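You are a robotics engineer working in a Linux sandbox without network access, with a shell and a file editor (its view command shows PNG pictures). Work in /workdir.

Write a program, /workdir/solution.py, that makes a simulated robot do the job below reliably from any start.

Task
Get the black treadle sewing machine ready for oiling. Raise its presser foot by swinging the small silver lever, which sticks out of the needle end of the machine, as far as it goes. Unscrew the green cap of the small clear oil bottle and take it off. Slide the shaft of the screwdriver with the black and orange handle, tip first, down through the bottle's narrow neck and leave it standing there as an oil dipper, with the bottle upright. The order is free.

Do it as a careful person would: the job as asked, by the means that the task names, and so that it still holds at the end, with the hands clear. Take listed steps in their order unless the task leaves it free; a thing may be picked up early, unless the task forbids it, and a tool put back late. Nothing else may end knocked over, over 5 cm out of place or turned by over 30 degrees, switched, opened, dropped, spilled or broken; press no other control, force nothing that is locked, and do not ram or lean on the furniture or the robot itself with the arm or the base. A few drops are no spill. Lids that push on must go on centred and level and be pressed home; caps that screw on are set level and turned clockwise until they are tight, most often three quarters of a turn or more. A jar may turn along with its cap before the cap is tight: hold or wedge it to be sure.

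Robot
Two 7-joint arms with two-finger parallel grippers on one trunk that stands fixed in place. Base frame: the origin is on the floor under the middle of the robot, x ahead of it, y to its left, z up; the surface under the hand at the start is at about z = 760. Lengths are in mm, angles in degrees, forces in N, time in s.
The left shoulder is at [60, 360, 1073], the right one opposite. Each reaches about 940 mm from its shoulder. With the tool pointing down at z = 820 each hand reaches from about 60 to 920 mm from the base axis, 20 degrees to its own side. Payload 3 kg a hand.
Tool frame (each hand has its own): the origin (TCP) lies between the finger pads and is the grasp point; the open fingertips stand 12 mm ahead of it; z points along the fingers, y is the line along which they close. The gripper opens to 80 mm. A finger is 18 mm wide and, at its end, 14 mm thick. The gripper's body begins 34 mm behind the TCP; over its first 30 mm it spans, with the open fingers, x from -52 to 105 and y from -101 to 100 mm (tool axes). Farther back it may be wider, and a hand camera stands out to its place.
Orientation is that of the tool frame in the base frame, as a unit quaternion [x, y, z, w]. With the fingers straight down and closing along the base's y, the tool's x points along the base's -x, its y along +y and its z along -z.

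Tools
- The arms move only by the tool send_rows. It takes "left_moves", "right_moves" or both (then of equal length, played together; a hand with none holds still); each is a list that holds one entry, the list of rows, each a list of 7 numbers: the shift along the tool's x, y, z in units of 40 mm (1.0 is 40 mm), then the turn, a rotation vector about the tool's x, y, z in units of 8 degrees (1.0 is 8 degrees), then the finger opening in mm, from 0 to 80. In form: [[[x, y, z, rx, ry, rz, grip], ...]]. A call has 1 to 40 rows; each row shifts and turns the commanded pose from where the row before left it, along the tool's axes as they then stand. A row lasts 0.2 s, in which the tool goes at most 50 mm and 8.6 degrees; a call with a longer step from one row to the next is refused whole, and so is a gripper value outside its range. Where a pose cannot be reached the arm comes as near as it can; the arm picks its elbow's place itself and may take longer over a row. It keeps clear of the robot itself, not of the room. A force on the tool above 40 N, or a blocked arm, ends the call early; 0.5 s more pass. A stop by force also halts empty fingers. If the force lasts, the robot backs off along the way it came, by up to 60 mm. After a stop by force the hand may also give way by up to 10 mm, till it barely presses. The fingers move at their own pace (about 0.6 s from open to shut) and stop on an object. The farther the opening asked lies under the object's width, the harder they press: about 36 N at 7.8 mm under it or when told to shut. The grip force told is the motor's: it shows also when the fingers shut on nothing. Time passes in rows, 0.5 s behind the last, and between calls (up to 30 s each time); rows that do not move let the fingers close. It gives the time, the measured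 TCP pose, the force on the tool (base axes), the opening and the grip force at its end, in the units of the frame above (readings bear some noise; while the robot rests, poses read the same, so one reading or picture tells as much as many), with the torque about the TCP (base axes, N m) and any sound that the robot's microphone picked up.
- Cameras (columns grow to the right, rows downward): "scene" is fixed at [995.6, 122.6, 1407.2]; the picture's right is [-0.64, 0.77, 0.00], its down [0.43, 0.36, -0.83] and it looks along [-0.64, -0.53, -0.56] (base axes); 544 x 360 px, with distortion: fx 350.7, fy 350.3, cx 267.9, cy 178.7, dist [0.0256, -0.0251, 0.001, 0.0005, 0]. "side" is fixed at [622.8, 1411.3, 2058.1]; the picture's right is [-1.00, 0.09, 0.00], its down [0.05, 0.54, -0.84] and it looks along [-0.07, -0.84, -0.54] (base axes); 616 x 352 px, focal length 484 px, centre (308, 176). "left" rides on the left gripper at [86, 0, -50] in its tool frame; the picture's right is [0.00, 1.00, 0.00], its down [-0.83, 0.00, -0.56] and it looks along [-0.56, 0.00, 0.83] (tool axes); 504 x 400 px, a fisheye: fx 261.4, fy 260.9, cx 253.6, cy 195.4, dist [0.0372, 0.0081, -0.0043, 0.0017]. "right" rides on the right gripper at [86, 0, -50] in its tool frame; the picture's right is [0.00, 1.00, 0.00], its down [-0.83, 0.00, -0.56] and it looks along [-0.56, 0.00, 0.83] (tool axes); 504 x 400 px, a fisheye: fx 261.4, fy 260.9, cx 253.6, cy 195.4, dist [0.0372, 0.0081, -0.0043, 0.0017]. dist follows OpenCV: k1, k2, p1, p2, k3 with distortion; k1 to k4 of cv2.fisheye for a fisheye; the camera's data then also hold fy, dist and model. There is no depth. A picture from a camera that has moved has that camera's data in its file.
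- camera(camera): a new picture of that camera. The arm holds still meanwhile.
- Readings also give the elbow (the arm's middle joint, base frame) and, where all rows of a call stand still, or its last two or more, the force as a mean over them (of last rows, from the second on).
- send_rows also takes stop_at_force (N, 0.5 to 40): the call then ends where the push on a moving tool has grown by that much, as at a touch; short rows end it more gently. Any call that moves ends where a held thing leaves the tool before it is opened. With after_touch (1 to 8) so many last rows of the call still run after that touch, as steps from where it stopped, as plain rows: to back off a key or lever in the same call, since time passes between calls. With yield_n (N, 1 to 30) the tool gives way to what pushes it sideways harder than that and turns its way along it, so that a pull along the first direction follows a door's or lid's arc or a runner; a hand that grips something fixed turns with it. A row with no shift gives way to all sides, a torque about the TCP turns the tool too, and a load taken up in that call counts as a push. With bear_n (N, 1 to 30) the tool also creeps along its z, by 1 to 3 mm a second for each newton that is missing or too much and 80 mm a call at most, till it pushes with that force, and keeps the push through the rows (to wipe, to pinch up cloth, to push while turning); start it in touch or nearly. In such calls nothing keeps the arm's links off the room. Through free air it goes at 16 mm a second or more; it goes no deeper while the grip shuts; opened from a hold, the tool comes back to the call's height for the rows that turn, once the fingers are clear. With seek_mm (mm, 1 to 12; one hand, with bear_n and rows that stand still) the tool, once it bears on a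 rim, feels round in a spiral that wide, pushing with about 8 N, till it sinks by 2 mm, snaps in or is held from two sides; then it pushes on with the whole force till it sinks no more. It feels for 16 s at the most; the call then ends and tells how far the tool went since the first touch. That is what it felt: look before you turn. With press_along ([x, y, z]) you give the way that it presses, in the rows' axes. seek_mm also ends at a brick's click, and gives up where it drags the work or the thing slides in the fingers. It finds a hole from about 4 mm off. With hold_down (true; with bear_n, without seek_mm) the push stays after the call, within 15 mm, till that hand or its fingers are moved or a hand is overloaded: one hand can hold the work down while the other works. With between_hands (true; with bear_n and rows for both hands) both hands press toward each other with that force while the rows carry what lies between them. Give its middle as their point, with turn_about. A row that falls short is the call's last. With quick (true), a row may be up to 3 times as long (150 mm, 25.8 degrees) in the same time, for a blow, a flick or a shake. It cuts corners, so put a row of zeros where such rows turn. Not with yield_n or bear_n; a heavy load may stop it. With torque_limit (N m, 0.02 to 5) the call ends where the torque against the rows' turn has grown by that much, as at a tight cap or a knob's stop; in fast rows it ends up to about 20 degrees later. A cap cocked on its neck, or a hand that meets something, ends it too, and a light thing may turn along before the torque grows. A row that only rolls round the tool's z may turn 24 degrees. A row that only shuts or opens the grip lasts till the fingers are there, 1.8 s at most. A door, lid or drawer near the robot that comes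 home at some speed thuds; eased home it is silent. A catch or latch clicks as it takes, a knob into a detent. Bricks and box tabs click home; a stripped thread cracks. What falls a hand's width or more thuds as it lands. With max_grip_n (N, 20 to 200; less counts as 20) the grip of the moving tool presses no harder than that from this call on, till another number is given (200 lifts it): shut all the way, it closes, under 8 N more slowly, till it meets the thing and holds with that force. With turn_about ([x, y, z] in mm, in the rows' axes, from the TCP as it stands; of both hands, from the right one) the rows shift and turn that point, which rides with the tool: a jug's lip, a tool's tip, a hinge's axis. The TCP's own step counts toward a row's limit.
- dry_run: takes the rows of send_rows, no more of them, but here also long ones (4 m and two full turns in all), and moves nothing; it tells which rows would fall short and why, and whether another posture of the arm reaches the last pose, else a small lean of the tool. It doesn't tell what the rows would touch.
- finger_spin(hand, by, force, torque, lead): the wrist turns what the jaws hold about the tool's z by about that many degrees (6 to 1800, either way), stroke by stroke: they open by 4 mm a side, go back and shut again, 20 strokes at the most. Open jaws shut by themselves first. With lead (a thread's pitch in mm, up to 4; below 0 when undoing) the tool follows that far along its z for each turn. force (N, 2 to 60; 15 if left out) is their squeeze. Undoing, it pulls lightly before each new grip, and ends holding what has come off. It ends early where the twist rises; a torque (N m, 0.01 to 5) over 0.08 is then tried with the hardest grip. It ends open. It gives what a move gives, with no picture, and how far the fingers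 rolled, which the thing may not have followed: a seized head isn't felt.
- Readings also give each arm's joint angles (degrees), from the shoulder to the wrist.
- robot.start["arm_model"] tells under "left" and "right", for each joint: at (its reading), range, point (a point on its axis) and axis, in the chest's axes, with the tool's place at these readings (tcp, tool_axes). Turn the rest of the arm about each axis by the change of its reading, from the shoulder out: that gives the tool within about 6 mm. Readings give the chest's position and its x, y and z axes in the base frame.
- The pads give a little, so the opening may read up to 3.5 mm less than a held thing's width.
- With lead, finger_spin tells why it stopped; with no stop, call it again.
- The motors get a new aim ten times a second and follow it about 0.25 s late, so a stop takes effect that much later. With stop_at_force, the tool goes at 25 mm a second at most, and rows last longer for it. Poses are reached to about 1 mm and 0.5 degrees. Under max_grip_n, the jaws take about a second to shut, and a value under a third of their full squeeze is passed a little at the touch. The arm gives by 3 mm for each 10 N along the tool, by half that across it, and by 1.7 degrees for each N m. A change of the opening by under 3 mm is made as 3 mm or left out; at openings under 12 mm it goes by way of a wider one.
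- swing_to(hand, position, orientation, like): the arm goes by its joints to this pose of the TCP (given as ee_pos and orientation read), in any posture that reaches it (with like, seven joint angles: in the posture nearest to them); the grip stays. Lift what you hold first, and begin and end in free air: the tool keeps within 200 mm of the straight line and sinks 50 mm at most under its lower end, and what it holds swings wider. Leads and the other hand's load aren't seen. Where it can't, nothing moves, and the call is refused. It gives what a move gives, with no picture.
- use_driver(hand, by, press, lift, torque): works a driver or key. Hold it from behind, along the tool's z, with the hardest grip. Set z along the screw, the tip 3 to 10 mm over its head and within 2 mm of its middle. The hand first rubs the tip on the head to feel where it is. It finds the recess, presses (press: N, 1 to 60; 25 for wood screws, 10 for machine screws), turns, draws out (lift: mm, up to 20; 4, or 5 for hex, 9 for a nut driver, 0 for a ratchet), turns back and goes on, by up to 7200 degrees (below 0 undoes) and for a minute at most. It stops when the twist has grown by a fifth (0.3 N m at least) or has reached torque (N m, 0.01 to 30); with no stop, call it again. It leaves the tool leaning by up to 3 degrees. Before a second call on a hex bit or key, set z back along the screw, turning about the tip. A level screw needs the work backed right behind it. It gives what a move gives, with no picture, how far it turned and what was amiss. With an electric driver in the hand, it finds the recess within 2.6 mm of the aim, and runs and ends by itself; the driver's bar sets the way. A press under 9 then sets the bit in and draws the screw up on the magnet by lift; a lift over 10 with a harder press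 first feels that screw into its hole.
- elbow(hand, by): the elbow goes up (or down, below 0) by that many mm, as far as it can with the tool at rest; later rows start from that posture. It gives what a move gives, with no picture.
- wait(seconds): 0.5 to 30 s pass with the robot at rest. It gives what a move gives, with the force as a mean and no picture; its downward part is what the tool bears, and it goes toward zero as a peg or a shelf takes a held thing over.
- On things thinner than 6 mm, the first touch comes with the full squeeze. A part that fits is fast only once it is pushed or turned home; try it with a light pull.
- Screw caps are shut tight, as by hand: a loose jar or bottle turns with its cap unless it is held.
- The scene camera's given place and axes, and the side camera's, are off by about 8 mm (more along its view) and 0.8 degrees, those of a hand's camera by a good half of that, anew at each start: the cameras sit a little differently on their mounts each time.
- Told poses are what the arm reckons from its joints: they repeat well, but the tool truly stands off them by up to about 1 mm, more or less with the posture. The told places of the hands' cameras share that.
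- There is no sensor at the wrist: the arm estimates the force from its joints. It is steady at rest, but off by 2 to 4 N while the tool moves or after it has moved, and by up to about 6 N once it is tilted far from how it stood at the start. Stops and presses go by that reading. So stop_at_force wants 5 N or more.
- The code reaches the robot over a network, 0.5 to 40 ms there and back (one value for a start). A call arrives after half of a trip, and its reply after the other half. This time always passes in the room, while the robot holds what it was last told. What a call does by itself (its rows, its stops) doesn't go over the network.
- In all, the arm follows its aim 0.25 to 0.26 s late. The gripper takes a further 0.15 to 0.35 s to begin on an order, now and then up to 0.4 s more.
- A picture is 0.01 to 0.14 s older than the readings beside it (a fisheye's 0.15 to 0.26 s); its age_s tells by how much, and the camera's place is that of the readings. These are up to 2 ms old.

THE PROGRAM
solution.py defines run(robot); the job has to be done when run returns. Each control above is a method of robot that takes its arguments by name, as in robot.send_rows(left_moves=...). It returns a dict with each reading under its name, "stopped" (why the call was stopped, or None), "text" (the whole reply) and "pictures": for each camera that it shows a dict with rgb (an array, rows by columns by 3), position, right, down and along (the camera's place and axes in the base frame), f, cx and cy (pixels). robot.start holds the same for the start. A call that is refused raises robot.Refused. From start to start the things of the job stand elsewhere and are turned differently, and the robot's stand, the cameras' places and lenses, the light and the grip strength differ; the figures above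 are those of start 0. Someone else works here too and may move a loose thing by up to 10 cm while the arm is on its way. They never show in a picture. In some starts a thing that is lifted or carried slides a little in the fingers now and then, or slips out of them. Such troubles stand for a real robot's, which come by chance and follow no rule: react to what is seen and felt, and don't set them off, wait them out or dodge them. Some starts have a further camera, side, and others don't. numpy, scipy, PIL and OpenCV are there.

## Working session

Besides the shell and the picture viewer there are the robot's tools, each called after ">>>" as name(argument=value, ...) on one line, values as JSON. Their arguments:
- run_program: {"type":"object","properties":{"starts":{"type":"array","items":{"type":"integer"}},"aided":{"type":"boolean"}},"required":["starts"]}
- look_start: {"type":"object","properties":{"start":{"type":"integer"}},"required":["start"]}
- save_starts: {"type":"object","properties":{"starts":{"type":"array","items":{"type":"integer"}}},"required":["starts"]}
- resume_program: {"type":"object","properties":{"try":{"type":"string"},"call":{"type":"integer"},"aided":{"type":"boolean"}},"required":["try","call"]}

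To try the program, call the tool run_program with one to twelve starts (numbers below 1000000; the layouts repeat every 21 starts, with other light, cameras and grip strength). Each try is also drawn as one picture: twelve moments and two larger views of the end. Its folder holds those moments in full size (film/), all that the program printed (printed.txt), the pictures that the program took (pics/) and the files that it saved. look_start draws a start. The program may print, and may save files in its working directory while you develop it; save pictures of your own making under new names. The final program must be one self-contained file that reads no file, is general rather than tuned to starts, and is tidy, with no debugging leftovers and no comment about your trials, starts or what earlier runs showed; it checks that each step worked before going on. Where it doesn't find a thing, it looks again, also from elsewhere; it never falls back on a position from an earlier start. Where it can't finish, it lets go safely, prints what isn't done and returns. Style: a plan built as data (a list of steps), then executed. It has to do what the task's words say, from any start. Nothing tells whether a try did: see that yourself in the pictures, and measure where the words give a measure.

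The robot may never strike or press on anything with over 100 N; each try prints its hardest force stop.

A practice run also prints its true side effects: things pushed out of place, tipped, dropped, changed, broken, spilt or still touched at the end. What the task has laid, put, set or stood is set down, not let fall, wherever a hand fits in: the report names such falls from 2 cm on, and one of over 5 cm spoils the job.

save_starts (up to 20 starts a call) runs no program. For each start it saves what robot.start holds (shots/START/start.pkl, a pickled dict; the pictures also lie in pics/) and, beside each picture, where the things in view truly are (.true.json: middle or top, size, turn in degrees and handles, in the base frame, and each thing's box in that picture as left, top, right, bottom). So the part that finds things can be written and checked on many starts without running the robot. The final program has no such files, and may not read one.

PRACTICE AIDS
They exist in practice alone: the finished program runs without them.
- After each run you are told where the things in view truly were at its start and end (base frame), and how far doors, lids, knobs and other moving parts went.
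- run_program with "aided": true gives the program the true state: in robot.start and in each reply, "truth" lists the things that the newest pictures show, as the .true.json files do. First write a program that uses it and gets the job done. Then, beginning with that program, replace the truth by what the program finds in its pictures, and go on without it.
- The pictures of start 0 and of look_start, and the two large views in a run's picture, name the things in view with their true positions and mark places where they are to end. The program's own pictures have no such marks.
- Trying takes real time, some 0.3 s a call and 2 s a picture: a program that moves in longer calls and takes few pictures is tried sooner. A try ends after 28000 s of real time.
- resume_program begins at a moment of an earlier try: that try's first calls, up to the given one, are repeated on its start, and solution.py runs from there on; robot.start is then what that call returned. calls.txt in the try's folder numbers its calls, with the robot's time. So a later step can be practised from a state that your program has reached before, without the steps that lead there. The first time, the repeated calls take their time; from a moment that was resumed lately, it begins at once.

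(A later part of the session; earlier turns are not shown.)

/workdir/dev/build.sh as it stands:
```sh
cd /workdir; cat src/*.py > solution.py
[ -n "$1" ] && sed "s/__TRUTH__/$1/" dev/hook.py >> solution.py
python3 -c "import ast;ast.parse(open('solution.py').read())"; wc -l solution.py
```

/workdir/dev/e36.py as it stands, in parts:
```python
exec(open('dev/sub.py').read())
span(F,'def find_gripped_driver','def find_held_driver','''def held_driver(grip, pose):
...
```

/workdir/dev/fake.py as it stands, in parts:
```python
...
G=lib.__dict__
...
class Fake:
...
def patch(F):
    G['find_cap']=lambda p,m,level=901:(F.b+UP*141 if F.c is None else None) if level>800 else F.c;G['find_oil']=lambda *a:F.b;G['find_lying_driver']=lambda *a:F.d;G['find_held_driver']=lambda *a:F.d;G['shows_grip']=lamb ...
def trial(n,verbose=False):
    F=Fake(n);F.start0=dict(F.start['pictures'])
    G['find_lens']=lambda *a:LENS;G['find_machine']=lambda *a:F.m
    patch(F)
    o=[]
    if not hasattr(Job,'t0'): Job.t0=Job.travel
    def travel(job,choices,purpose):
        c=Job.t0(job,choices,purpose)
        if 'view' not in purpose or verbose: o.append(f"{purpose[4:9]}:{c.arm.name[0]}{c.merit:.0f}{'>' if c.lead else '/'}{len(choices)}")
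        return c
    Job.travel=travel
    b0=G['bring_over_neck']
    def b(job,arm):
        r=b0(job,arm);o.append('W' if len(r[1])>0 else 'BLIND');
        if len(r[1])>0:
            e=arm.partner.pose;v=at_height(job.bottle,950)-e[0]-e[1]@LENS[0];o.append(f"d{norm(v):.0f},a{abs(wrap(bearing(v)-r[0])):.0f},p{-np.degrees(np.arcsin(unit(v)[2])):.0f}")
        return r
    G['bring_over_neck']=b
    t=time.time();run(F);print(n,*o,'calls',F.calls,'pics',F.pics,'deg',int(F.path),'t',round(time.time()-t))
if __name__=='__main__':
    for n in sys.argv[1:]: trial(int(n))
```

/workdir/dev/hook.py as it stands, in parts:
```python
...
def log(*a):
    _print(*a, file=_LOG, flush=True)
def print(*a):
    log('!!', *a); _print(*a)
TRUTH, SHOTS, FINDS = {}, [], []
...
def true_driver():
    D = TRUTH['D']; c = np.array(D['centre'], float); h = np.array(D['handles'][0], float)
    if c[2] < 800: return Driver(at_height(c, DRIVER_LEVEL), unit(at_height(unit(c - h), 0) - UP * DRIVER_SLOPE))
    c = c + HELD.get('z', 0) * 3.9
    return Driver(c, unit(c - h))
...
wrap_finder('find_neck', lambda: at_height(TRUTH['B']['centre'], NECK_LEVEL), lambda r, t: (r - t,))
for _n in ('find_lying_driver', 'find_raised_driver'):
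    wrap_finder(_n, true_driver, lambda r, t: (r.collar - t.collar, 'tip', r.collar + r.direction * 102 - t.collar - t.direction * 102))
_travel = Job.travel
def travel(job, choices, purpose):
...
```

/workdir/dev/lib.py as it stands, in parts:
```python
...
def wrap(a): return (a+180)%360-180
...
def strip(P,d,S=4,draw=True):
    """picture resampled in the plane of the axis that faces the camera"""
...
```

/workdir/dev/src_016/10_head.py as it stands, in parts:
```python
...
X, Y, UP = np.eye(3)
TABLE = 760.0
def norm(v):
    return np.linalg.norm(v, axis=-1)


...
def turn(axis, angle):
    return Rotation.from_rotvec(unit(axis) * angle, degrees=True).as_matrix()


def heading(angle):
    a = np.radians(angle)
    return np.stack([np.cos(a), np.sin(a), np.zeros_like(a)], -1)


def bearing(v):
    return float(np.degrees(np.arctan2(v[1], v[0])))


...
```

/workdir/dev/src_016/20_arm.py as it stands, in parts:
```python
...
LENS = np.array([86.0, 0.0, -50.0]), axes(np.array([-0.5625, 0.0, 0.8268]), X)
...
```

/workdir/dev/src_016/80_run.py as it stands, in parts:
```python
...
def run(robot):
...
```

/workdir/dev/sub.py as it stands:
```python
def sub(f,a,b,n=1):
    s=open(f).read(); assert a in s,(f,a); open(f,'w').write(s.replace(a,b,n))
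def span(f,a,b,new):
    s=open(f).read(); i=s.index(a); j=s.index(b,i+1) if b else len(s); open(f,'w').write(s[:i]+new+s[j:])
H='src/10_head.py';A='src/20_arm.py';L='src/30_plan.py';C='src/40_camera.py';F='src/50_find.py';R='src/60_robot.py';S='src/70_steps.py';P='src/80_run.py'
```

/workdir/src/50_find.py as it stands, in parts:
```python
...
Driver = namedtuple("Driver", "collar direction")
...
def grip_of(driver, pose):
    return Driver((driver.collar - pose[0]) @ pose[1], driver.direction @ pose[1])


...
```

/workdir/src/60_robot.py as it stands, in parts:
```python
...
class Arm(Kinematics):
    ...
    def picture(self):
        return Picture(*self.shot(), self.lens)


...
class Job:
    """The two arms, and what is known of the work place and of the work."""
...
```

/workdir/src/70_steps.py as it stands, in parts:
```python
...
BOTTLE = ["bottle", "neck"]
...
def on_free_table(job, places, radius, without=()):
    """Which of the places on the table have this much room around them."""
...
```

```bash
cd /workdir && python3 - <<'E'
exec(open('dev/sub.py').read())
K='dev/hook.py'
sub(K,"""for _n in ('find_lying_driver', 'find_raised_driver'):""","""for _n in ('find_lying_driver', 'find_held_driver', 'find_dipper'):""")
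sub(K,"""_travel = Job.travel""","""_slide = slide_between
def slide_between(before, after, grip):
    r = _slide(before, after, grip)
    FINDS.append(dict(name='slide', pictures=[before.saved, after.saved], args=[tuple(grip)], found=r, truth=dict(TRUTH)))
    try: t = grip_of(true_driver(), after.pose); e = (t.collar - grip.collar, t.collar + t.direction * 102 - grip.collar - grip.direction * 102)
    except KeyError: e = ()
    log('   > slide', len(FINDS) - 1, r, *e)
    return r
_shows = shows_grip
def shows_grip(picture, grip):
    r = _shows(picture, grip)
    FINDS.append(dict(name='shows', pictures=[picture.saved], args=[tuple(grip)], found=r, truth=dict(TRUTH)))
    log('   > shows', len(FINDS) - 1, r)
    return r
_travel = Job.travel""")
E
sh dev/build.sh False; ls runs | tail -12; ls runs/016_start3 | head -30
```

```text
1823 solution.py
014_start2
015_start23
016_start0
016_start1
016_start13
016_start16
016_start3
016_start4
016_start5
016_start6
016_start7
016_start9
calls.txt
film
film.png
finds.pkl
log.txt
pics
printed.txt
solution.py
```

```bash
cd /workdir && for s in 3 4 5; do echo "== $s"; grep -n 'truth [DB]' runs/016_start$s/log.txt | cut -c1-150 | head -8; done; cat runs/016_start3/printed.txt | head -20
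```

```text
== 3
2:      truth B [694.0, -85.0, 835.0] yaw -161.0 tilt 0  
3:      truth D [634.0, 27.0, 775.0] yaw -156.0 tilt 0  [[685.0, 50.0, 775.0]]
146:      truth D [662.0, -37.0, 768.0] yaw -156.0 tilt 157  [[713.0, -14.0, 775.0]]
== 4
2:      truth B [503.0, -406.0, 835.0] yaw -47.0 tilt 0  
3:      truth D [670.0, -179.0, 775.0] yaw -86.0 tilt 0  [[666.0, -123.0, 775.0]]
113:      truth D [673.0, -169.0, 775.0] yaw -87.0 tilt 0  [[670.0, -113.0, 775.0]]
137:      truth D [688.0, -225.0, 775.0] yaw -86.0 tilt 0  [[684.0, -169.0, 775.0]]
139:      truth D [697.0, -257.0, 775.0] yaw -86.0 tilt 0  [[692.0, -201.0, 775.0]]
169:      truth D [697.0, -257.0, 826.0] yaw -86.0 tilt 0  [[692.0, -201.0, 825.0]]
173:      truth D [644.0, -270.0, 862.0] yaw -31.0 tilt 21  [[595.0, -241.0, 866.0]]
175:      truth D [579.0, -317.0, 918.0] yaw 6.0 tilt 49  [[533.0, -322.0, 951.0]]
== 5
2:      truth B [737.0, 50.0, 835.0] yaw -48.0 tilt 0  
3:      truth D [662.0, 172.0, 775.0] yaw 38.0 tilt 0  [[618.0, 137.0, 775.0]]
57:      truth B [738.0, 52.0, 835.0] yaw -48.0 tilt 0  
70:      truth B [739.0, 49.0, 835.0] yaw -43.0 tilt 0  
86:      truth B [739.0, 49.0, 835.0] yaw -43.0 tilt 1  
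89:      truth B [738.0, 50.0, 835.0] yaw -43.0 tilt 0  
92:      truth B [739.0, 49.0, 835.0] yaw -43.0 tilt 1  
95:      truth B [738.0, 50.0, 835.0] yaw -43.0 tilt 0  
raise the presser foot: the lever's stop was not felt where it should be
raise the presser foot: the lever's stop was not felt where it should be
pick up the screwdriver: the screwdriver did not come between the fingers
pick up the screwdriver: the screwdriver is not where it was
pick up the screwdriver: there is no better place for the screwdriver
pick up the screwdriver: there is no better place for the screwdriver
pick up the screwdriver: there is no better place for the screwdriver
pick up the screwdriver: there is no better place for the screwdriver
pick up the screwdriver: there is no better place for the screwdriver
pick up the screwdriver: there is no better place for the screwdriver
pick up the screwdriver: there is no better place for the screwdriver
pick up the screwdriver: there is no better place for the screwdriver
Not done: pick up the screwdriver; stand the screwdriver in the bottle
```

```bash
cd /workdir && cat > dev/t40.py <<'E'
from fake import *
for n in range(21):
    F=Fake(n);R=turn(UP,F.m.yaw)
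    loc=lambda p:((p-F.m.origin)@R)[:2]
    print(n,'m',F.m.origin[:2],round(F.m.yaw),'b',loc(F.b),'d',loc(F.d.collar),round(wrap(bearing(F.d.direction)-F.m.yaw)),'base b',F.b[:2],'d',F.d.collar[:2])
E
python3 dev/t40.py
```

```text
0 m [ 516.1 -593.5] -45 b [-164.5  109.2] d [-88.1 336.8] 124 base b [ 477. -400.] d [ 692. -293.]
1 m [982.5 127.1] 45 b [-142.6  210.3] d [-119.2  329.8] 152 base b [733. 175.] d [665. 276.]
2 m [ 835. -305.] 0 b [-169.  119.] d [-109.  319.] 89 base b [ 666. -186.] d [726.  14.]
3 m [ 835. -305.] 0 b [-141.  220.] d [-201.  332.] -156 base b [694. -85.] d [634.  27.]
4 m [ 587.1 -523.5] -45 b [-142.6   23.6] d [-185.   302.2] -41 base b [ 503. -406.] d [ 670. -179.]
5 m [982.5 127.1] 45 b [-228.1  119.1] d [-194.9  258.4] -7 base b [737.  50.] d [662. 172.]
6 m [ 835. -405.] 0 b [-153.  -11.] d [-104.  292.] -149 base b [ 682. -416.] d [ 731. -113.]
7 m [ 835. -305.] 0 b [-202.   10.] d [-165.  344.] 41 base b [ 633. -295.] d [670.  39.]
8 m [ 835. -305.] 0 b [-223.   20.] d [-185.  276.] 109 base b [ 612. -285.] d [650. -29.]
9 m [1018.5  163.1] 45 b [-227.4  132.5] d [-62.  256.9] 125 base b [764.  96.] d [793. 301.]
10 m [ 835. -305.] 0 b [-146.  161.] d [-188.  324.] -114 base b [ 689. -144.] d [647.  19.]
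11 m [ 835. -305.] 0 b [-198.  -22.] d [-195.  274.] 68 base b [ 637. -327.] d [640. -31.]
12 m [ 587.1 -523.5] -45 b [-165.9   63.9] d [-76.1 264. ] 118 base b [ 515. -361.] d [ 720. -283.]
13 m [ 835. -305.] 0 b [-182.  225.] d [-61. 276.] 91 base b [653. -80.] d [774. -29.]
14 m [ 835. -305.] 0 b [-239.    3.] d [-120.  360.] 2 base b [ 596. -302.] d [715.  55.]
15 m [785. -55.] 0 b [-203.   -1.] d [-106.  365.] 12 base b [582. -56.] d [679. 310.]
16 m [ 835. -305.] 0 b [-180.   89.] d [-108.  250.] 134 base b [ 655. -216.] d [727. -55.]
17 m [785.  45.] 0 b [-140.  129.] d [-98. 278.] 25 base b [645. 174.] d [687. 323.]
18 m [ 835. -305.] 0 b [-135.   53.] d [-105.  245.] -33 base b [ 700. -252.] d [730. -60.]
19 m [ 835. -305.] 0 b [-162.  292.] d [-235.  305.] -90 base b [673. -13.] d [600.   0.]
20 m [835.  95.] 0 b [-220.   94.] d [-129.  306.] 141 base b [615. 189.] d [706. 401.]
```

```bash
cd /workdir && cat > dev/t41.py <<'E'
"""whole job in the stand-in with the screwdriver or the bottle moved"""
from fake import *
import fake,io,contextlib
def moved(n,what,seed):
    rng=np.random.default_rng(seed*100+n)
    F=Fake(n);F.start0=dict(F.start['pictures']);G['find_lens']=lambda *a:LENS;G['find_machine']=lambda *a:F.m;patch(F)
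    j=Job(F);j.machine=F.m;j.bottle=F.b;j.driver=F.d
    for _ in range(200):
        s=heading(rng.uniform(0,360))*rng.uniform(50,100)
        if what=='d':
            d=Driver(F.d.collar+s,F.d.direction)
            u=(d.collar+np.outer((-85,-50,-15,20,55,90),d.direction))*[1,1,0]+UP*TABLE
            if on_free_table(j,u[:3],24,['driver']).all() and on_free_table(j,u[3:],12,['driver']).all(): F.d=F.d0=d;return F
        else:
            b=F.b+s
            if on_free_table(j,b[None],33,BOTTLE).all(): F.b=b;return F
def one(n,what,seed):
    F=moved(n,what,seed)
    if F is None: return print(n,what,seed,'no place')
    R=turn(UP,F.m.yaw);loc=lambda p:((p-F.m.origin)@R)[:2]
    head=f"{n} {what} {seed} b{loc(F.b).round()} d{loc(F.d.collar).round()} {round(wrap(bearing(F.d.direction)-F.m.yaw))}"
    o=[];b0=F.b.copy()
    if not hasattr(Job,'t0'): Job.t0=Job.travel
    def travel(job,choices,purpose):
        c=Job.t0(job,choices,purpose)
        if 'view' not in purpose: o.append(f"{purpose[4:9]}:{c.arm.name[0]}{c.merit:.0f}")
        return c
    Job.travel=travel
    buf=io.StringIO();t=time.time()
    with contextlib.redirect_stdout(buf): run(F)
    L=buf.getvalue().strip().split('\n');ok='ready' in L[-1]
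    msgs=list(dict.fromkeys(L[:-1]))
    print('OK  ' if ok else 'FAIL',head,*o,'moved',round(norm(F.b-b0)),'t',round(time.time()-t),msgs or '',flush=True)
if __name__=='__main__':
    for a in sys.argv[1:]:
        n,what,seed=a.split(':');one(int(n),what,int(seed))
E
export OMP_NUM_THREADS=1 OPENBLAS_NUM_THREADS=1
mkdir -p /tmp/frozen && rm -rf /tmp/frozen/* 
(for seed in 0 1 2 3 4 5; do for w in d b; do for n in $(seq 0 20); do echo $n:$w:$seed; done; done; done) > /tmp/cases
nohup sh -c 'python3 dev/t41.py $(cat /tmp/cases)' > /tmp/t41_a.txt 2>&1 &
sleep 100; cat /tmp/t41_a.txt
```

```text
OK   0 d 0 b[-165.  109.] d[-41. 319.] 124 lever:r73 bottl:l68 cap:r46 ace f:r84 screw:r57 bottl:r99 moved 0 t 14 
FAIL 1 d 0 b[-143.  210.] d[-92. 395.] 152 lever:l46 bottl:r70 cap:l54 ace f:l78 moved 0 t 11 ['pick up the screwdriver: there is no better place for the screwdriver']
OK   2 d 0 b[-169.  119.] d[-179.  268.] 89 lever:l64 bottl:l79 cap:r61 ace f:r85 screw:l66 bottl:l104 moved 0 t 15 
OK   3 d 0 b[-141.  220.] d[-148.  364.] -156 bottl:r51 lever:r45 bottl:l78 cap:r60 ace f:r88 screw:l80 bottl:l102 moved 31 t 20 
OK   4 d 0 b[-143.   24.] d[-116.  334.] -41 lever:r65 bottl:l61 cap:r46 ace f:r29 screw:r51 bottl:r86 moved 0 t 12 
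OK   5 d 0 b[-228.  119.] d[-133.  228.] -7 lever:l62 bottl:r84 cap:l56 ace f:l90 screw:l78 bottl:l107 moved 0 t 17 
```

>>> run_program(starts=[9,13,16,10,11,12,14,15,17,18,19,20], aided=true)

```text
start 9: the program ran to its end; ended at 226 s after 138 calls; force stops 0; side effects: none; picture: runs/017_start9/film.png
truly, at the start (base frame, mm): treadle machine foot lever middle [894.0, 260.0, 885.0], turned to 0.0 degrees (shut 0.0, open 50.0); hair oil bottle middle [764.0, 96.0, 835.0], turned 32.0 degrees; cross screwdriver middle [793.0, 301.0, 775.0], turned 170.0 degrees; hair oil cap middle [764.0, 96.0, 908.0], turned 32.0 degrees; tied bundle middle [648.0, 532.0, 798.0], turned -45.0 degrees; red sash middle [466.0, 418.0, 727.0], its own corners [[388.0, 415.0, 605.0], [504.0, 297.0, 761.0], [598.0, 365.0, 762.0], [470.0, 492.0, 627.0]], 54% lying open
truly, at the end (base frame, mm): treadle machine foot lever middle [899.0, 265.0, 847.0], turned to 50.0 degrees (shut 0.0, open 50.0); hair oil bottle middle [763.0, 97.0, 835.0], turned 32.0 degrees; cross screwdriver middle [762.0, 104.0, 909.0], turned 114.0 degrees; yellow leggings middle [31.0, 837.0, 1415.0], its own corners [[-63.0, 776.0, 849.0], [183.0, 934.0, 931.0], [274.0, 998.0, 1507.0], [-232.0, 688.0, 1331.0]], 5% lying open
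truly, parts that move: treadle machine foot lever turns from 0 (shut) to 50 (open) degrees: 0 at the start, 0 to 50 on the way, 50 at the end; treadle machine needle bar slides from 0 (shut) to 28 (open) mm: 0 at the start, 0 to 0 on the way, 0 at the end; treadle machine presser foot slides from 0 (shut) to 12 (open) mm: 0 at the start, 0 to 11.5 on the way, 11.5 at the end; treadle machine stitch dial turns from 0 (shut) to 140 (open) degrees: 0 at the start, 0 to 0 on the way, 0 at the end
pick up the screwdriver: the screwdriver slipped out of the left hand
The machine is ready for oiling.

start 13: the program ran to its end; ended at 126 s after 71 calls; force stops 0; side effects: none; picture: runs/017_start13/film.png
truly, at the start (base frame, mm): treadle machine foot lever middle [815.0, -148.0, 885.0], turned to 0.0 degrees (shut 0.0, open 50.0); hair oil bottle middle [653.0, -80.0, 835.0], turned -149.0 degrees; cross screwdriver middle [774.0, -29.0, 775.0], turned 91.0 degrees; thread cop middle [609.0, -468.0, 921.0], turned -90.0 degrees; thread cop middle [654.0, -446.0, 921.0], turned -90.0 degrees; hair oil cap middle [653.0, -80.0, 908.0], turned -149.0 degrees; thread cop middle [650.0, -496.0, 921.0], turned -90.0 degrees; thread cop middle [610.0, -463.0, 876.0], turned -90.0 degrees; thread cop middle [658.0, -448.0, 876.0], turned -90.0 degrees; tall plastic jar middle [638.0, -470.0, 887.0], turned -90.0 degrees; thread cop middle [646.0, -498.0, 876.0], turned -90.0 degrees; thread cop middle [611.0, -459.0, 831.0], turned -90.0 degrees; thread cop middle [661.0, -452.0, 831.0], turned -90.0 degrees; thread cop middle [642.0, -498.0, 831.0], turned -90.0 degrees; treadle machine hand wheel middle [845.0, -501.0, 919.0], turned to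 0.0 degrees (shut 0.0, open 360.0); thread cop middle [613.0, -455.0, 786.0], turned -90.0 degrees
truly, at the end (base frame, mm): treadle machine foot lever middle [823.0, -148.0, 847.0], turned to 50.0 degrees (shut 0.0, open 50.0); hair oil bottle middle [653.0, -80.0, 835.0], turned -148.0 degrees; cross screwdriver middle [834.0, -2.0, 775.0], turned 86.0 degrees; thread cop middle [609.0, -468.0, 921.0], turned -90.0 degrees
truly, parts that move: treadle machine foot lever turns from 0 (shut) to 50 (open) degrees: 0 at the start, 0 to 50 on the way, 50 at the end; treadle machine hand wheel turns from 0 (shut) to 360 (open) degrees: 0 at the start, 0 to 0 on the way, 0 at the end; treadle machine needle bar slides from 0 (shut) to 28 (open) mm: 0 at the start, 0 to 0 on the way, 0 at the end; treadle machine stitch dial turns from 0 (shut) to 140 (open) degrees: 0 at the start, 0 to 0 on the way, 0 at the end; treadle machine presser foot slides from 0 (shut) to 12 (open) mm: 0 at the start, 0 to 11.5 on the way, 11.5 at the end
pick up the screwdriver: the screwdriver is not where it was
pick up the screwdriver: there is no better place for the screwdriver
pick up the screwdriver: there is no better place for the screwdriver
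pick up the screwdriver: there is no better place for the screwdriver
pick up the screwdriver: there is no better place for the screwdriver
pick up the screwdriver: there is no better place for the screwdriver
pick up the screwdriver: there is no better place for the screwdriver
pick up the screwdriver: there is no better place for the screwdriver
pick up the screwdriver: there is no better place for the screwdriver
pick up the screwdriver: there is no better place for the screwdriver
Not done: pick up the screwdriver; stand the screwdriver in the bottle

start 16: the program ran to its end; ended at 200 s after 117 calls; force stops 0; side effects: none; picture: runs/017_start16/film.png
truly, at the start (base frame, mm): treadle machine foot lever middle [815.0, -148.0, 885.0], turned to 0.0 degrees (shut 0.0, open 50.0); hair oil bottle middle [655.0, -216.0, 835.0], turned 41.0 degrees; cross screwdriver middle [727.0, -55.0, 775.0], turned 134.0 degrees; thread cop middle [609.0, -468.0, 921.0], turned -90.0 degrees; thread cop middle [654.0, -446.0, 921.0], turned -90.0 degrees; thread cop middle [651.0, -496.0, 921.0], turned -90.0 degrees; thread cop middle [610.0, -463.0, 876.0], turned -90.0 degrees; thread cop middle [658.0, -448.0, 876.0], turned -90.0 degrees; tall plastic jar middle [638.0, -470.0, 887.0], turned -90.0 degrees; thread cop middle [647.0, -497.0, 876.0], turned -90.0 degrees; thread cop middle [611.0, -459.0, 831.0], turned -90.0 degrees; thread cop middle [642.0, -498.0, 831.0], turned -90.0 degrees; hair oil cap middle [655.0, -216.0, 908.0], turned 41.0 degrees; thread cop middle [661.0, -452.0, 831.0], turned -90.0 degrees; thread cop middle [613.0, -455.0, 786.0], turned -90.0 degrees; thread cop middle [638.0, -499.0, 786.0], turned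 -90.0 degrees
truly, at the end (base frame, mm): treadle machine foot lever middle [823.0, -148.0, 847.0], turned to 50.0 degrees (shut 0.0, open 50.0); hair oil bottle middle [655.0, -217.0, 835.0], turned 40.0 degrees; cross screwdriver middle [655.0, -211.0, 909.0], turned 88.0 degrees; thread cop middle [609.0, -468.0, 921.0], turned -90.0 degrees
truly, parts that move: treadle machine foot lever turns from 0 (shut) to 50 (open) degrees: 0 at the start, 0 to 50 on the way, 50 at the end; treadle machine needle bar slides from 0 (shut) to 28 (open) mm: 0 at the start, 0 to 0 on the way, 0 at the end; treadle machine presser foot slides from 0 (shut) to 12 (open) mm: 0 at the start, 0 to 11.5 on the way, 11.5 at the end; treadle machine stitch dial turns from 0 (shut) to 140 (open) degrees: 0 at the start, 0 to 0 on the way, 0 at the end; treadle machine hand wheel turns from 0 (shut) to 360 (open) degrees: 0 at the start, 0 to 0 on the way, 0 at the end
hold the bottle: the bottle did not seem to be where it was
The machine is ready for oiling.

start 10: the program ran to its end; ended at 187 s after 115 calls; force stops 0; side effects: none; picture: runs/017_start10/film.png
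truly, at the start (base frame, mm): treadle machine foot lever middle [815.0, -148.0, 885.0], turned to 0.0 degrees (shut 0.0, open 50.0); hair oil bottle middle [689.0, -144.0, 835.0], turned -111.0 degrees; cross screwdriver middle [647.0, 19.0, 775.0], turned -114.0 degrees; thread cop middle [609.0, -468.0, 921.0], turned -90.0 degrees; thread cop middle [654.0, -446.0, 921.0], turned -90.0 degrees; thread cop middle [650.0, -496.0, 921.0], turned -90.0 degrees; thread cop middle [610.0, -463.0, 876.0], turned -90.0 degrees; thread cop middle [658.0, -448.0, 876.0], turned -90.0 degrees; hair oil cap middle [689.0, -144.0, 908.0], turned -111.0 degrees; tall plastic jar middle [638.0, -470.0, 887.0], turned -90.0 degrees; thread cop middle [646.0, -498.0, 876.0], turned -90.0 degrees; thread cop middle [611.0, -459.0, 831.0], turned -90.0 degrees; thread cop middle [661.0, -452.0, 831.0], turned -90.0 degrees; thread cop middle [642.0, -498.0, 831.0], turned -90.0 degrees; treadle machine hand wheel middle [845.0, -501.0, 919.0], turned to 0.0 degrees (shut 0.0, open 360.0)
truly, at the end (base frame, mm): treadle machine foot lever middle [823.0, -148.0, 847.0], turned to 50.0 degrees (shut 0.0, open 50.0); hair oil bottle middle [689.0, -145.0, 835.0], turned -108.0 degrees; cross screwdriver middle [682.0, -148.0, 909.0], turned -155.0 degrees; yellow leggings middle [614.0, 870.0, 1415.0], its own corners [[505.0, 893.0, 849.0], [790.0, 830.0, 931.0], [900.0, 811.0, 1507.0], [323.0, 950.0, 1331.0]], 5% lying open; thread cop middle [609.0, -468.0, 921.0], turned -90.0 degrees
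truly, parts that move: treadle machine foot lever turns from 0 (shut) to 50 (open) degrees: 0 at the start, 0 to 50 on the way, 50 at the end; treadle machine hand wheel turns from 0 (shut) to 360 (open) degrees: 0 at the start, 0 to 0 on the way, 0 at the end; treadle machine needle bar slides from 0 (shut) to 28 (open) mm: 0 at the start, 0 to 0 on the way, 0 at the end; treadle machine presser foot slides from 0 (shut) to 12 (open) mm: 0 at the start, 0 to 11.5 on the way, 11.5 at the end; treadle machine stitch dial turns from 0 (shut) to 140 (open) degrees: 0 at the start, 0 to 0 on the way, 0 at the end
hold the bottle: the bottle did not seem to be where it was
The machine is ready for oiling.

start 11: the program ran to its end; ended at 286 s after 164 calls; force stops 0; side effects: none; picture: runs/017_start11/film.png
truly, at the start (base frame, mm): treadle machine foot lever middle [815.0, -148.0, 885.0], turned to 0.0 degrees (shut 0.0, open 50.0); hair oil bottle middle [637.0, -327.0, 835.0], turned -124.0 degrees; cross screwdriver middle [640.0, -31.0, 775.0], turned 68.0 degrees; thread cop middle [609.0, -468.0, 921.0], turned -90.0 degrees; hair oil cap middle [637.0, -327.0, 908.0], turned -124.0 degrees; thread cop middle [654.0, -446.0, 921.0], turned -90.0 degrees; thread cop middle [610.0, -463.0, 876.0], turned -90.0 degrees; thread cop middle [650.0, -496.0, 921.0], turned -90.0 degrees; tall plastic jar middle [638.0, -470.0, 887.0], turned -90.0 degrees; thread cop middle [658.0, -448.0, 876.0], turned -90.0 degrees; thread cop middle [611.0, -459.0, 831.0], turned -90.0 degrees; thread cop middle [646.0, -498.0, 876.0], turned -90.0 degrees; thread cop middle [661.0, -452.0, 831.0], turned -90.0 degrees; thread cop middle [642.0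, -498.0, 831.0], turned -90.0 degrees; thread cop middle [613.0, -455.0, 786.0], turned -90.0 degrees
truly, at the end (base frame, mm): treadle machine foot lever middle [823.0, -148.0, 847.0], turned to 50.0 degrees (shut 0.0, open 50.0); hair oil bottle middle [636.0, -326.0, 835.0], turned -125.0 degrees; cross screwdriver middle [638.0, -325.0, 909.0], turned -5.0 degrees; yellow leggings middle [614.0, 870.0, 1415.0], its own corners [[505.0, 893.0, 849.0], [790.0, 830.0, 931.0], [900.0, 811.0, 1507.0], [323.0, 950.0, 1331.0]], 5% lying open; thread cop middle [609.0, -468.0, 921.0], turned -90.0 degrees; thread cop middle [650.0, -496.0, 921.0], turned -90.0 degrees; thread cop middle [654.0, -446.0, 921.0], turned -90.0 degrees; thread cop middle [610.0, -463.0, 876.0], turned -90.0 degrees
truly, parts that move: treadle machine foot lever turns from 0 (shut) to 50 (open) degrees: 0 at the start, 0 to 50 on the way, 50 at the end; treadle machine needle bar slides from 0 (shut) to 28 (open) mm: 0 at the start, 0 to 0 on the way, 0 at the end; treadle machine presser foot slides from 0 (shut) to 12 (open) mm: 0 at the start, 0 to 11.5 on the way, 11.5 at the end; treadle machine stitch dial turns from 0 (shut) to 140 (open) degrees: 0 at the start, 0 to 0 on the way, 0 at the end; treadle machine hand wheel turns from 0 (shut) to 360 (open) degrees: 0 at the start, 0 to 0 on the way, 0 at the end
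pick up the screwdriver: the screwdriver slipped out of the right hand
The machine is ready for oiling.

start 12: the program ran to its end; ended at 288 s after 170 calls; force stops 0; side effects: none; picture: runs/017_start12/film.png
truly, at the start (base frame, mm): treadle machine foot lever middle [684.0, -399.0, 885.0], turned to 0.0 degrees (shut 0.0, open 50.0); hair oil bottle middle [515.0, -361.0, 835.0], turned -22.0 degrees; cross screwdriver middle [720.0, -283.0, 775.0], turned 73.0 degrees; thread cop middle [360.0, -495.0, 921.0], turned -135.0 degrees; thread cop middle [312.0, -478.0, 921.0], turned -135.0 degrees; thread cop middle [322.0, -528.0, 921.0], turned -135.0 degrees; hair oil cap middle [515.0, -361.0, 908.0], turned -22.0 degrees; thread cop middle [360.0, -499.0, 876.0], turned -135.0 degrees; thread cop middle [316.0, -476.0, 876.0], turned -135.0 degrees; tall plastic jar middle [331.0, -500.0, 887.0], turned -135.0 degrees; thread cop middle [318.0, -526.0, 876.0], turned -135.0 degrees; treadle machine hand wheel middle [455.0, -669.0, 919.0], turned to 0.0 degrees (shut 0.0, open 360.0); thread cop middle [360.0, -504.0, 831.0], turned -135.0 degrees; thread cop middle [320.0, -474.0, 831.0], turned -135.0 degrees; thread cop middle [314.0, -524.0, 831.0], turned -135.0 degrees; treadle machine stitch dial middle [479.0, -585.0, 839.0], turned to 0.0 degrees (shut 0.0, open 140.0)
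truly, at the end (base frame, mm): treadle machine foot lever middle [689.0, -404.0, 847.0], turned to 50.0 degrees (shut 0.0, open 50.0); hair oil bottle middle [514.0, -361.0, 835.0], turned -22.0 degrees; cross screwdriver middle [683.0, -246.0, 775.0], turned 43.0 degrees; thread cop middle [322.0, -528.0, 921.0], turned -135.0 degrees; thread cop middle [312.0, -478.0, 921.0], turned -135.0 degrees; thread cop middle [360.0, -495.0, 921.0], turned -135.0 degrees; thread cop middle [318.0, -526.0, 876.0], turned -135.0 degrees; treadle machine hand wheel middle [455.0, -669.0, 919.0], turned to 0.0 degrees (shut 0.0, open 360.0); thread cop middle [316.0, -476.0, 876.0], turned -135.0 degrees; tall plastic jar middle [331.0, -500.0, 887.0], turned -135.0 degrees; thread cop middle [360.0, -499.0, 876.0], turned -135.0 degrees; thread cop middle [314.0, -524.0, 831.0], turned -135.0 degrees; thread cop middle [360.0, -504.0, 831.0], turned -135.0 degrees; thread cop middle [320.0, -474.0, 831.0], turned -135.0 degrees
truly, parts that move: treadle machine foot lever turns from 0 (shut) to 50 (open) degrees: 0 at the start, 0 to 50 on the way, 50 at the end; treadle machine hand wheel turns from 0 (shut) to 360 (open) degrees: 0 at the start, 0 to 0 on the way, 0 at the end; treadle machine stitch dial turns from 0 (shut) to 140 (open) degrees: 0 at the start, 0 to 0 on the way, 0 at the end; treadle machine needle bar slides from 0 (shut) to 28 (open) mm: 0 at the start, 0 to 0 on the way, 0 at the end; treadle machine presser foot slides from 0 (shut) to 12 (open) mm: 0 at the start, 0 to 11.5 on the way, 11.5 at the end
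hold the bottle: the bottle did not seem to be where it was
stand the screwdriver in the bottle: swing_to was refused: it found no way there; nothing moved
stand the screwdriver in the bottle: swing_to was refused: it found no way there; nothing moved
stand the screwdriver in the bottle: swing_to was refused: it found no way there; nothing moved
stand the screwdriver in the bottle: swing_to was refused: it found no way there; nothing moved
stand the screwdriver in the bottle: swing_to was refused: it found no way there; nothing moved
stand the screwdriver in the bottle: swing_to was refused: it found no way there; nothing moved
stand the screwdriver in the bottle: swing_to was refused: it found no way there; nothing moved
stand the screwdriver in the bottle: swing_to was refused: it found no way there; nothing moved
stand the screwdriver in the bottle: swing_to was refused: it found no way there; nothing moved
stand the screwdriver in the bottle: swing_to was refused: it found no way there; nothing moved
Not done: pick up the screwdriver; stand the screwdriver in the bottle

start 14: the program ran to its end; ended at 214 s after 121 calls; force stops 0; side effects: none; picture: runs/017_start14/film.png
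truly, at the start (base frame, mm): treadle machine foot lever middle [815.0, -148.0, 885.0], turned to 0.0 degrees (shut 0.0, open 50.0); hair oil bottle middle [596.0, -302.0, 835.0], turned 119.0 degrees; cross screwdriver middle [715.0, 55.0, 775.0], turned 2.0 degrees; thread cop middle [609.0, -468.0, 921.0], turned -90.0 degrees; thread cop middle [654.0, -446.0, 921.0], turned -90.0 degrees; hair oil cap middle [596.0, -302.0, 908.0], turned 119.0 degrees; thread cop middle [651.0, -496.0, 921.0], turned -90.0 degrees; thread cop middle [610.0, -463.0, 876.0], turned -90.0 degrees; thread cop middle [658.0, -448.0, 876.0], turned -90.0 degrees; tall plastic jar middle [638.0, -470.0, 887.0], turned -90.0 degrees; thread cop middle [647.0, -497.0, 876.0], turned -90.0 degrees; thread cop middle [611.0, -459.0, 831.0], turned -90.0 degrees; thread cop middle [661.0, -452.0, 831.0], turned -90.0 degrees; thread cop middle [642.0, -498.0, 831.0], turned -90.0 degrees; thread cop middle [613.0, -455.0, 786.0], turned -90.0 degrees; thread cop middle [663.0, -455.0, 786.0], turned -90.0 degrees
truly, at the end (base frame, mm): treadle machine foot lever middle [823.0, -148.0, 847.0], turned to 50.0 degrees (shut 0.0, open 50.0); hair oil bottle middle [596.0, -302.0, 835.0], turned 118.0 degrees; cross screwdriver middle [599.0, -300.0, 909.0], turned -22.0 degrees; yellow leggings middle [614.0, 870.0, 1415.0], its own corners [[505.0, 893.0, 849.0], [790.0, 830.0, 931.0], [900.0, 811.0, 1507.0], [323.0, 950.0, 1331.0]], 5% lying open; thread cop middle [609.0, -468.0, 921.0], turned -90.0 degrees
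truly, parts that move: treadle machine foot lever turns from 0 (shut) to 50 (open) degrees: 0 at the start, 0 to 50 on the way, 50 at the end; treadle machine needle bar slides from 0 (shut) to 28 (open) mm: 0 at the start, 0 to 0 on the way, 0 at the end; treadle machine presser foot slides from 0 (shut) to 12 (open) mm: 0 at the start, 0 to 11.5 on the way, 11.5 at the end; treadle machine stitch dial turns from 0 (shut) to 140 (open) degrees: 0 at the start, 0 to 0 on the way, 0 at the end; treadle machine hand wheel turns from 0 (shut) to 360 (open) degrees: 0 at the start, 0 to 0 on the way, 0 at the end
pick up the screwdriver: the screwdriver slipped out of the left hand
The machine is ready for oiling.

start 15: the program ran to its end; ended at 57 s after 30 calls; force stops 0; side effects: none; picture: runs/017_start15/film.png
truly, at the start (base frame, mm): treadle machine foot lever middle [765.0, 102.0, 885.0], turned to 0.0 degrees (shut 0.0, open 50.0); hair oil bottle middle [582.0, -56.0, 835.0], turned -176.0 degrees; cross screwdriver middle [679.0, 310.0, 775.0], turned 12.0 degrees; thread cop middle [601.0, -246.0, 921.0], turned -90.0 degrees; thread cop middle [604.0, -196.0, 921.0], turned -90.0 degrees; thread cop middle [559.0, -218.0, 921.0], turned -90.0 degrees; treadle machine hand wheel middle [795.0, -251.0, 919.0], turned to 0.0 degrees (shut 0.0, open 360.0); thread cop middle [608.0, -198.0, 876.0], turned -90.0 degrees; thread cop middle [597.0, -247.0, 876.0], turned -90.0 degrees; tall plastic jar middle [588.0, -220.0, 887.0], turned -90.0 degrees; thread cop middle [560.0, -213.0, 876.0], turned -90.0 degrees; hair oil cap middle [582.0, -56.0, 908.0], turned -176.0 degrees; thread cop middle [611.0, -202.0, 831.0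], turned -90.0 degrees; thread cop middle [592.0, -248.0, 831.0], turned -90.0 degrees; thread cop middle [561.0, -209.0, 831.0], turned -90.0 degrees; treadle machine stitch dial middle [752.0, -175.0, 839.0], turned to 0.0 degrees (shut 0.0, open 140.0)
truly, at the end (base frame, mm): treadle machine foot lever middle [773.0, 102.0, 847.0], turned to 50.0 degrees (shut 0.0, open 50.0); hair oil bottle middle [582.0, -56.0, 835.0], turned -177.0 degrees; cross screwdriver middle [679.0, 310.0, 775.0], turned 12.0 degrees
truly, parts that move: treadle machine foot lever turns from 0 (shut) to 50 (open) degrees: 0 at the start, 0 to 50 on the way, 50 at the end; treadle machine hand wheel turns from 0 (shut) to 360 (open) degrees: 0 at the start, 0 to 0 on the way, 0 at the end; treadle machine stitch dial turns from 0 (shut) to 140 (open) degrees: 0 at the start, 0 to 0 on the way, 0 at the end; treadle machine needle bar slides from 0 (shut) to 28 (open) mm: 0 at the start, 0 to 0 on the way, 0 at the end; treadle machine presser foot slides from 0 (shut) to 12 (open) mm: 0 at the start, 0 to 11.5 on the way, 11.5 at the end
unscrew the cap: no arm has a free way to the cap
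unscrew the cap: no arm has a free way to the cap
unscrew the cap: no arm has a free way to the cap
unscrew the cap: no arm has a free way to the cap
unscrew the cap: no arm has a free way to the cap
Not done: hold the bottle; unscrew the cap; look into the neck; pick up the screwdriver; stand the screwdriver in the bottle

start 17: the program ran to its end; ended at 167 s after 97 calls; force stops 0; side effects: none; picture: runs/017_start17/film.png
truly, at the start (base frame, mm): treadle machine foot lever middle [765.0, 202.0, 885.0], turned to 0.0 degrees (shut 0.0, open 50.0); hair oil bottle middle [645.0, 174.0, 835.0], turned -143.0 degrees; cross screwdriver middle [687.0, 323.0, 775.0], turned 25.0 degrees; thread cop middle [559.0, -118.0, 921.0], turned -90.0 degrees; thread cop middle [604.0, -96.0, 921.0], turned -90.0 degrees; thread cop middle [601.0, -146.0, 921.0], turned -90.0 degrees; thread cop middle [560.0, -113.0, 876.0], turned -90.0 degrees; thread cop middle [608.0, -98.0, 876.0], turned -90.0 degrees; tall plastic jar middle [588.0, -120.0, 887.0], turned -90.0 degrees; thread cop middle [597.0, -147.0, 876.0], turned -90.0 degrees; hair oil cap middle [645.0, 174.0, 908.0], turned -143.0 degrees; thread cop middle [561.0, -109.0, 831.0], turned -90.0 degrees; thread cop middle [611.0, -102.0, 831.0], turned -90.0 degrees; thread cop middle [592.0, -148.0, 831.0], turned -90.0 degrees; thread cop middle [563.0, -105.0, 786.0], turned -90.0 degrees; thread cop middle [613.0, -105.0, 786.0], turned -90.0 degrees
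truly, at the end (base frame, mm): treadle machine foot lever middle [773.0, 202.0, 847.0], turned to 50.0 degrees (shut 0.0, open 50.0); hair oil bottle middle [644.0, 173.0, 835.0], turned -143.0 degrees; cross screwdriver middle [644.0, 180.0, 909.0], turned 95.0 degrees
truly, parts that move: treadle machine foot lever turns from 0 (shut) to 50 (open) degrees: 0 at the start, 0 to 50 on the way, 50 at the end; treadle machine needle bar slides from 0 (shut) to 28 (open) mm: 0 at the start, 0 to 0 on the way, 0 at the end; treadle machine presser foot slides from 0 (shut) to 12 (open) mm: 0 at the start, 0 to 11.5 on the way, 11.5 at the end; treadle machine stitch dial turns from 0 (shut) to 140 (open) degrees: 0 at the start, 0 to 0 on the way, 0 at the end; treadle machine hand wheel turns from 0 (shut) to 360 (open) degrees: 0 at the start, 0 to 0 on the way, 0 at the end
The machine is ready for oiling.

start 18: the program ran to its end; ended at 191 s after 113 calls; force stops 0; side effects: none; picture: runs/017_start18/film.png
truly, at the start (base frame, mm): treadle machine foot lever middle [815.0, -148.0, 885.0], turned to 0.0 degrees (shut 0.0, open 50.0); hair oil bottle middle [700.0, -252.0, 835.0], turned -19.0 degrees; cross screwdriver middle [730.0, -60.0, 775.0], turned -33.0 degrees; thread cop middle [609.0, -468.0, 921.0], turned -90.0 degrees; thread cop middle [654.0, -446.0, 921.0], turned -90.0 degrees; thread cop middle [650.0, -496.0, 921.0], turned -90.0 degrees; hair oil cap middle [700.0, -252.0, 908.0], turned -19.0 degrees; thread cop middle [610.0, -463.0, 876.0], turned -90.0 degrees; thread cop middle [658.0, -448.0, 876.0], turned -90.0 degrees; tall plastic jar middle [638.0, -470.0, 887.0], turned -90.0 degrees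; thread cop middle [646.0, -498.0, 876.0], turned -90.0 degrees; thread cop middle [611.0, -459.0, 831.0], turned -90.0 degrees; thread cop middle [661.0, -452.0, 831.0], turned -90.0 degrees; thread cop middle [642.0, -498.0, 831.0], turned -90.0 degrees; thread cop middle [613.0, -455.0, 786.0], turned -90.0 degrees; thread cop middle [663.0, -455.0, 786.0], turned -90.0 degrees
truly, at the end (base frame, mm): treadle machine foot lever middle [823.0, -148.0, 847.0], turned to 50.0 degrees (shut 0.0, open 50.0); hair oil bottle middle [700.0, -252.0, 835.0], turned -19.0 degrees; cross screwdriver middle [698.0, -246.0, 909.0], turned 110.0 degrees; yellow leggings middle [614.0, 870.0, 1415.0], its own corners [[505.0, 893.0, 849.0], [790.0, 830.0, 931.0], [900.0, 811.0, 1507.0], [323.0, 950.0, 1331.0]], 5% lying open; thread cop middle [609.0, -468.0, 921.0], turned -90.0 degrees
truly, parts that move: treadle machine foot lever turns from 0 (shut) to 50 (open) degrees: 0 at the start, 0 to 50 on the way, 50 at the end; treadle machine needle bar slides from 0 (shut) to 28 (open) mm: 0 at the start, 0 to 0 on the way, 0 at the end; treadle machine presser foot slides from 0 (shut) to 12 (open) mm: 0 at the start, 0 to 11.5 on the way, 11.5 at the end; treadle machine stitch dial turns from 0 (shut) to 140 (open) degrees: 0 at the start, 0 to 0 on the way, 0 at the end; treadle machine hand wheel turns from 0 (shut) to 360 (open) degrees: 0 at the start, 0 to 0 on the way, 0 at the end
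hold the bottle: the bottle did not seem to be where it was
The machine is ready for oiling.

start 19: the program ran to its end; ended at 159 s after 134 calls; force stops 0; side effects: none; picture: runs/017_start19/film.png
truly, at the start (base frame, mm): treadle machine foot lever middle [815.0, -148.0, 885.0], turned to 0.0 degrees (shut 0.0, open 50.0); hair oil bottle middle [673.0, -13.0, 835.0], turned -122.0 degrees; cross screwdriver middle [600.0, 0.0, 775.0], turned -90.0 degrees; thread cop middle [654.0, -446.0, 921.0], turned -90.0 degrees; thread cop middle [609.0, -468.0, 921.0], turned -90.0 degrees; thread cop middle [650.0, -496.0, 921.0], turned -90.0 degrees; thread cop middle [658.0, -448.0, 876.0], turned -90.0 degrees; thread cop middle [610.0, -463.0, 876.0], turned -90.0 degrees; tall plastic jar middle [638.0, -470.0, 887.0], turned -90.0 degrees; thread cop middle [646.0, -498.0, 876.0], turned -90.0 degrees; thread cop middle [611.0, -459.0, 831.0], turned -90.0 degrees; thread cop middle [661.0, -452.0, 831.0], turned -90.0 degrees; treadle machine needle bar middle [830.0, -185.0, 881.0], slid to 0.0 (shut 0.0, open 28.0); hair oil cap middle [673.0, -13.0, 908.0], turned -122.0 degrees; thread cop middle [642.0, -498.0, 831.0], turned -90.0 degrees; treadle machine hand wheel middle [845.0, -501.0, 919.0], turned to 0.0 degrees (shut 0.0, open 360.0)
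truly, at the end (base frame, mm): treadle machine foot lever middle [823.0, -148.0, 847.0], turned to 50.0 degrees (shut 0.0, open 50.0); hair oil bottle middle [672.0, -13.0, 835.0], turned -122.0 degrees; cross screwdriver middle [600.0, 0.0, 775.0], turned -90.0 degrees; yellow leggings middle [614.0, 870.0, 1415.0], its own corners [[505.0, 893.0, 849.0], [790.0, 830.0, 931.0], [900.0, 811.0, 1507.0], [323.0, 950.0, 1331.0]], 5% lying open; thread cop middle [609.0, -468.0, 921.0], turned -90.0 degrees
truly, parts that move: treadle machine foot lever turns from 0 (shut) to 50 (open) degrees: 0 at the start, 0 to 50 on the way, 50 at the end; treadle machine needle bar slides from 0 (shut) to 28 (open) mm: 0 at the start, 0 to 0 on the way, 0 at the end; treadle machine hand wheel turns from 0 (shut) to 360 (open) degrees: 0 at the start, 0 to 0 on the way, 0 at the end; treadle machine stitch dial turns from 0 (shut) to 140 (open) degrees: 0 at the start, 0 to 0 on the way, 0 at the end; treadle machine presser foot slides from 0 (shut) to 12 (open) mm: 0 at the start, 0 to 11.5 on the way, 11.5 at the end
hold the bottle: the bottle did not seem to be where it was
unscrew the cap: the cap is not to be seen on the bottle
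unscrew the cap: the cap is not to be seen on the bottle
unscrew the cap: the cap is not to be seen on the bottle
look into the neck: the open neck is not to be seen
look into the neck: the open neck is not to be seen
look into the neck: the open neck is not to be seen
look into the neck: the open neck is not to be seen
look into the neck: the open neck is not to be seen
look into the neck: the open neck is not to be seen
look into the neck: the open neck is not to be seen
look into the neck: the open neck is not to be seen
Not done: see where the cap is; look into the neck; pick up the screwdriver; stand the screwdriver in the bottle

start 20: the program ran to its end; ended at 289 s after 140 calls; force stops 0; side effects: none; picture: runs/017_start20/film.png
truly, at the start (base frame, mm): treadle machine foot lever middle [815.0, 252.0, 885.0], turned to 0.0 degrees (shut 0.0, open 50.0); hair oil bottle middle [615.0, 189.0, 835.0], turned 166.0 degrees; cross screwdriver middle [706.0, 401.0, 775.0], turned 141.0 degrees; thread cop middle [609.0, -68.0, 921.0], turned -90.0 degrees; thread cop middle [654.0, -46.0, 921.0], turned -90.0 degrees; thread cop middle [651.0, -96.0, 921.0], turned -90.0 degrees; thread cop middle [610.0, -63.0, 876.0], turned -90.0 degrees; thread cop middle [658.0, -48.0, 876.0], turned -90.0 degrees; thread cop middle [647.0, -97.0, 876.0], turned -90.0 degrees; tall plastic jar middle [638.0, -70.0, 887.0], turned -90.0 degrees; thread cop middle [611.0, -59.0, 831.0], turned -90.0 degrees; hair oil cap middle [615.0, 189.0, 908.0], turned 166.0 degrees; thread cop middle [661.0, -52.0, 831.0], turned -90.0 degrees; thread cop middle [642.0, -98.0, 831.0], turned -90.0 degrees; thread cop middle [613.0, -55.0, 786.0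], turned -90.0 degrees; treadle machine hand wheel middle [845.0, -101.0, 919.0], turned to 0.0 degrees (shut 0.0, open 360.0)
truly, at the end (base frame, mm): treadle machine foot lever middle [823.0, 252.0, 847.0], turned to 50.0 degrees (shut 0.0, open 50.0); hair oil bottle middle [615.0, 188.0, 835.0], turned 166.0 degrees; cross screwdriver middle [619.0, 189.0, 909.0], turned 30.0 degrees
truly, parts that move: treadle machine foot lever turns from 0 (shut) to 50 (open) degrees: 0 at the start, 0 to 50 on the way, 50 at the end; treadle machine hand wheel turns from 0 (shut) to 360 (open) degrees: 0 at the start, 0 to 0 on the way, 0 at the end; treadle machine needle bar slides from 0 (shut) to 28 (open) mm: 0 at the start, 0 to 0 on the way, 0 at the end; treadle machine presser foot slides from 0 (shut) to 12 (open) mm: 0 at the start, 0 to 11.5 on the way, 11.5 at the end; treadle machine stitch dial turns from 0 (shut) to 140 (open) degrees: 0 at the start, 0 to 0 on the way, 0 at the end
pick up the screwdriver: the screwdriver did not come between the fingers
pick up the screwdriver: the screwdriver is not where it was
stand the screwdriver in the bottle: swing_to was refused: it found no way there; nothing moved
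stand the screwdriver in the bottle: swing_to was refused: it found no way there; nothing moved
stand the screwdriver in the bottle: swing_to was refused: it found no way there; nothing moved
stand the screwdriver in the bottle: swing_to was refused: it found no way there; nothing moved
stand the screwdriver in the bottle: swing_to was refused: it found no way there; nothing moved
The machine is ready for oiling.
```

```bash
cd /workdir && wc -l /tmp/t41_a.txt && grep -c FAIL /tmp/t41_a.txt; grep FAIL /tmp/t41_a.txt | cut -c1-230
```

```text
185 /tmp/t41_a.txt
15
FAIL 1 d 0 b[-143.  210.] d[-92. 395.] 152 lever:l46 bottl:r70 cap:l54 ace f:l78 moved 0 t 11 ['pick up the screwdriver: there is no better place for the screwdriver']
FAIL 13 d 0 b[-182.  225.] d[  1. 312.] 91 lever:r32 bottl:r87 cap:l57 ace f:l97 moved 0 t 15 ['pick up the screwdriver: there is no better place for the screwdriver']
FAIL 17 d 0 b[-140.  129.] d[-65. 230.] 25 lever:l68 bottl:r75 cap:l62 ace f:l94 moved 0 t 27 ['pick up the screwdriver: there is no better place for the screwdriver']
FAIL 19 b 0 b[-170.  344.] d[-235.  305.] -90 lever:r64 bottl:r66 cap:l49 ace f:l94 moved 0 t 14 ['pick up the screwdriver: there is no better place for the screwdriver']
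FAIL 1 d 1 b[-143.  210.] d[-91. 268.] 152 lever:l46 bottl:r70 cap:l54 ace f:l78 moved 0 t 11 ['pick up the screwdriver: there is no better place for the screwdriver']
FAIL 13 d 1 b[-182.  225.] d[ -9. 301.] 91 lever:r32 bottl:r87 cap:l57 ace f:l97 moved 0 t 15 ['pick up the screwdriver: there is no better place for the screwdriver']
FAIL 17 d 1 b[-140.  129.] d[-57. 237.] 25 lever:l68 bottl:r75 cap:l62 ace f:l94 moved 0 t 12 ['pick up the screwdriver: there is no better place for the screwdriver']
FAIL 19 d 1 b[-162.  292.] d[-211.  253.] -90 lever:r58 moved 0 t 6 ['hold the bottle: there is no better place for the bottle']
FAIL 13 b 1 b[-130.  250.] d[-61. 276.] 91 lever:r51 bottl:r82 cap:l55 ace f:l92 moved 0 t 13 ['pick up the screwdriver: there is no better place for the screwdriver']
FAIL 1 d 2 b[-143.  210.] d[-171.  390.] 152 lever:l46 bottl:r70 cap:l54 ace f:l78 moved 0 t 12 ['pick up the screwdriver: there is no better place for the screwdriver']
FAIL 6 d 2 b[-153.  -11.] d[-59. 239.] -149 lever:r67 bottl:r57 bottl:l75 cap:r55 ace f:r87 bottl:r51 moved 0 t 31 ['pick up the screwdriver: there is no better place for the screwdriver']
FAIL 14 d 2 b[-239.    3.] d[-61. 400.] 2 lever:r64 bottl:l73 cap:r52 ace f:r84 moved 0 t 19 ['pick up the screwdriver: there is no better place for the screwdriver']
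FAIL 1 d 3 b[-143.  210.] d[-129.  389.] 152 lever:l46 bottl:r70 cap:l54 ace f:l78 moved 0 t 12 ['pick up the screwdriver: there is no better place for the screwdriver']
FAIL 17 d 3 b[-140.  129.] d[-43. 254.] 25 lever:l68 bottl:r75 cap:l62 ace f:l94 moved 0 t 10 ['pick up the screwdriver: there is no better place for the screwdriver']
FAIL 13 d 4 b[-182.  225.] d[-23. 323.] 91 lever:r32 bottl:r87 cap:l57 ace f:l97 moved 0 t 21 ['pick up the screwdriver: there is no better place for the screwdriver']
```

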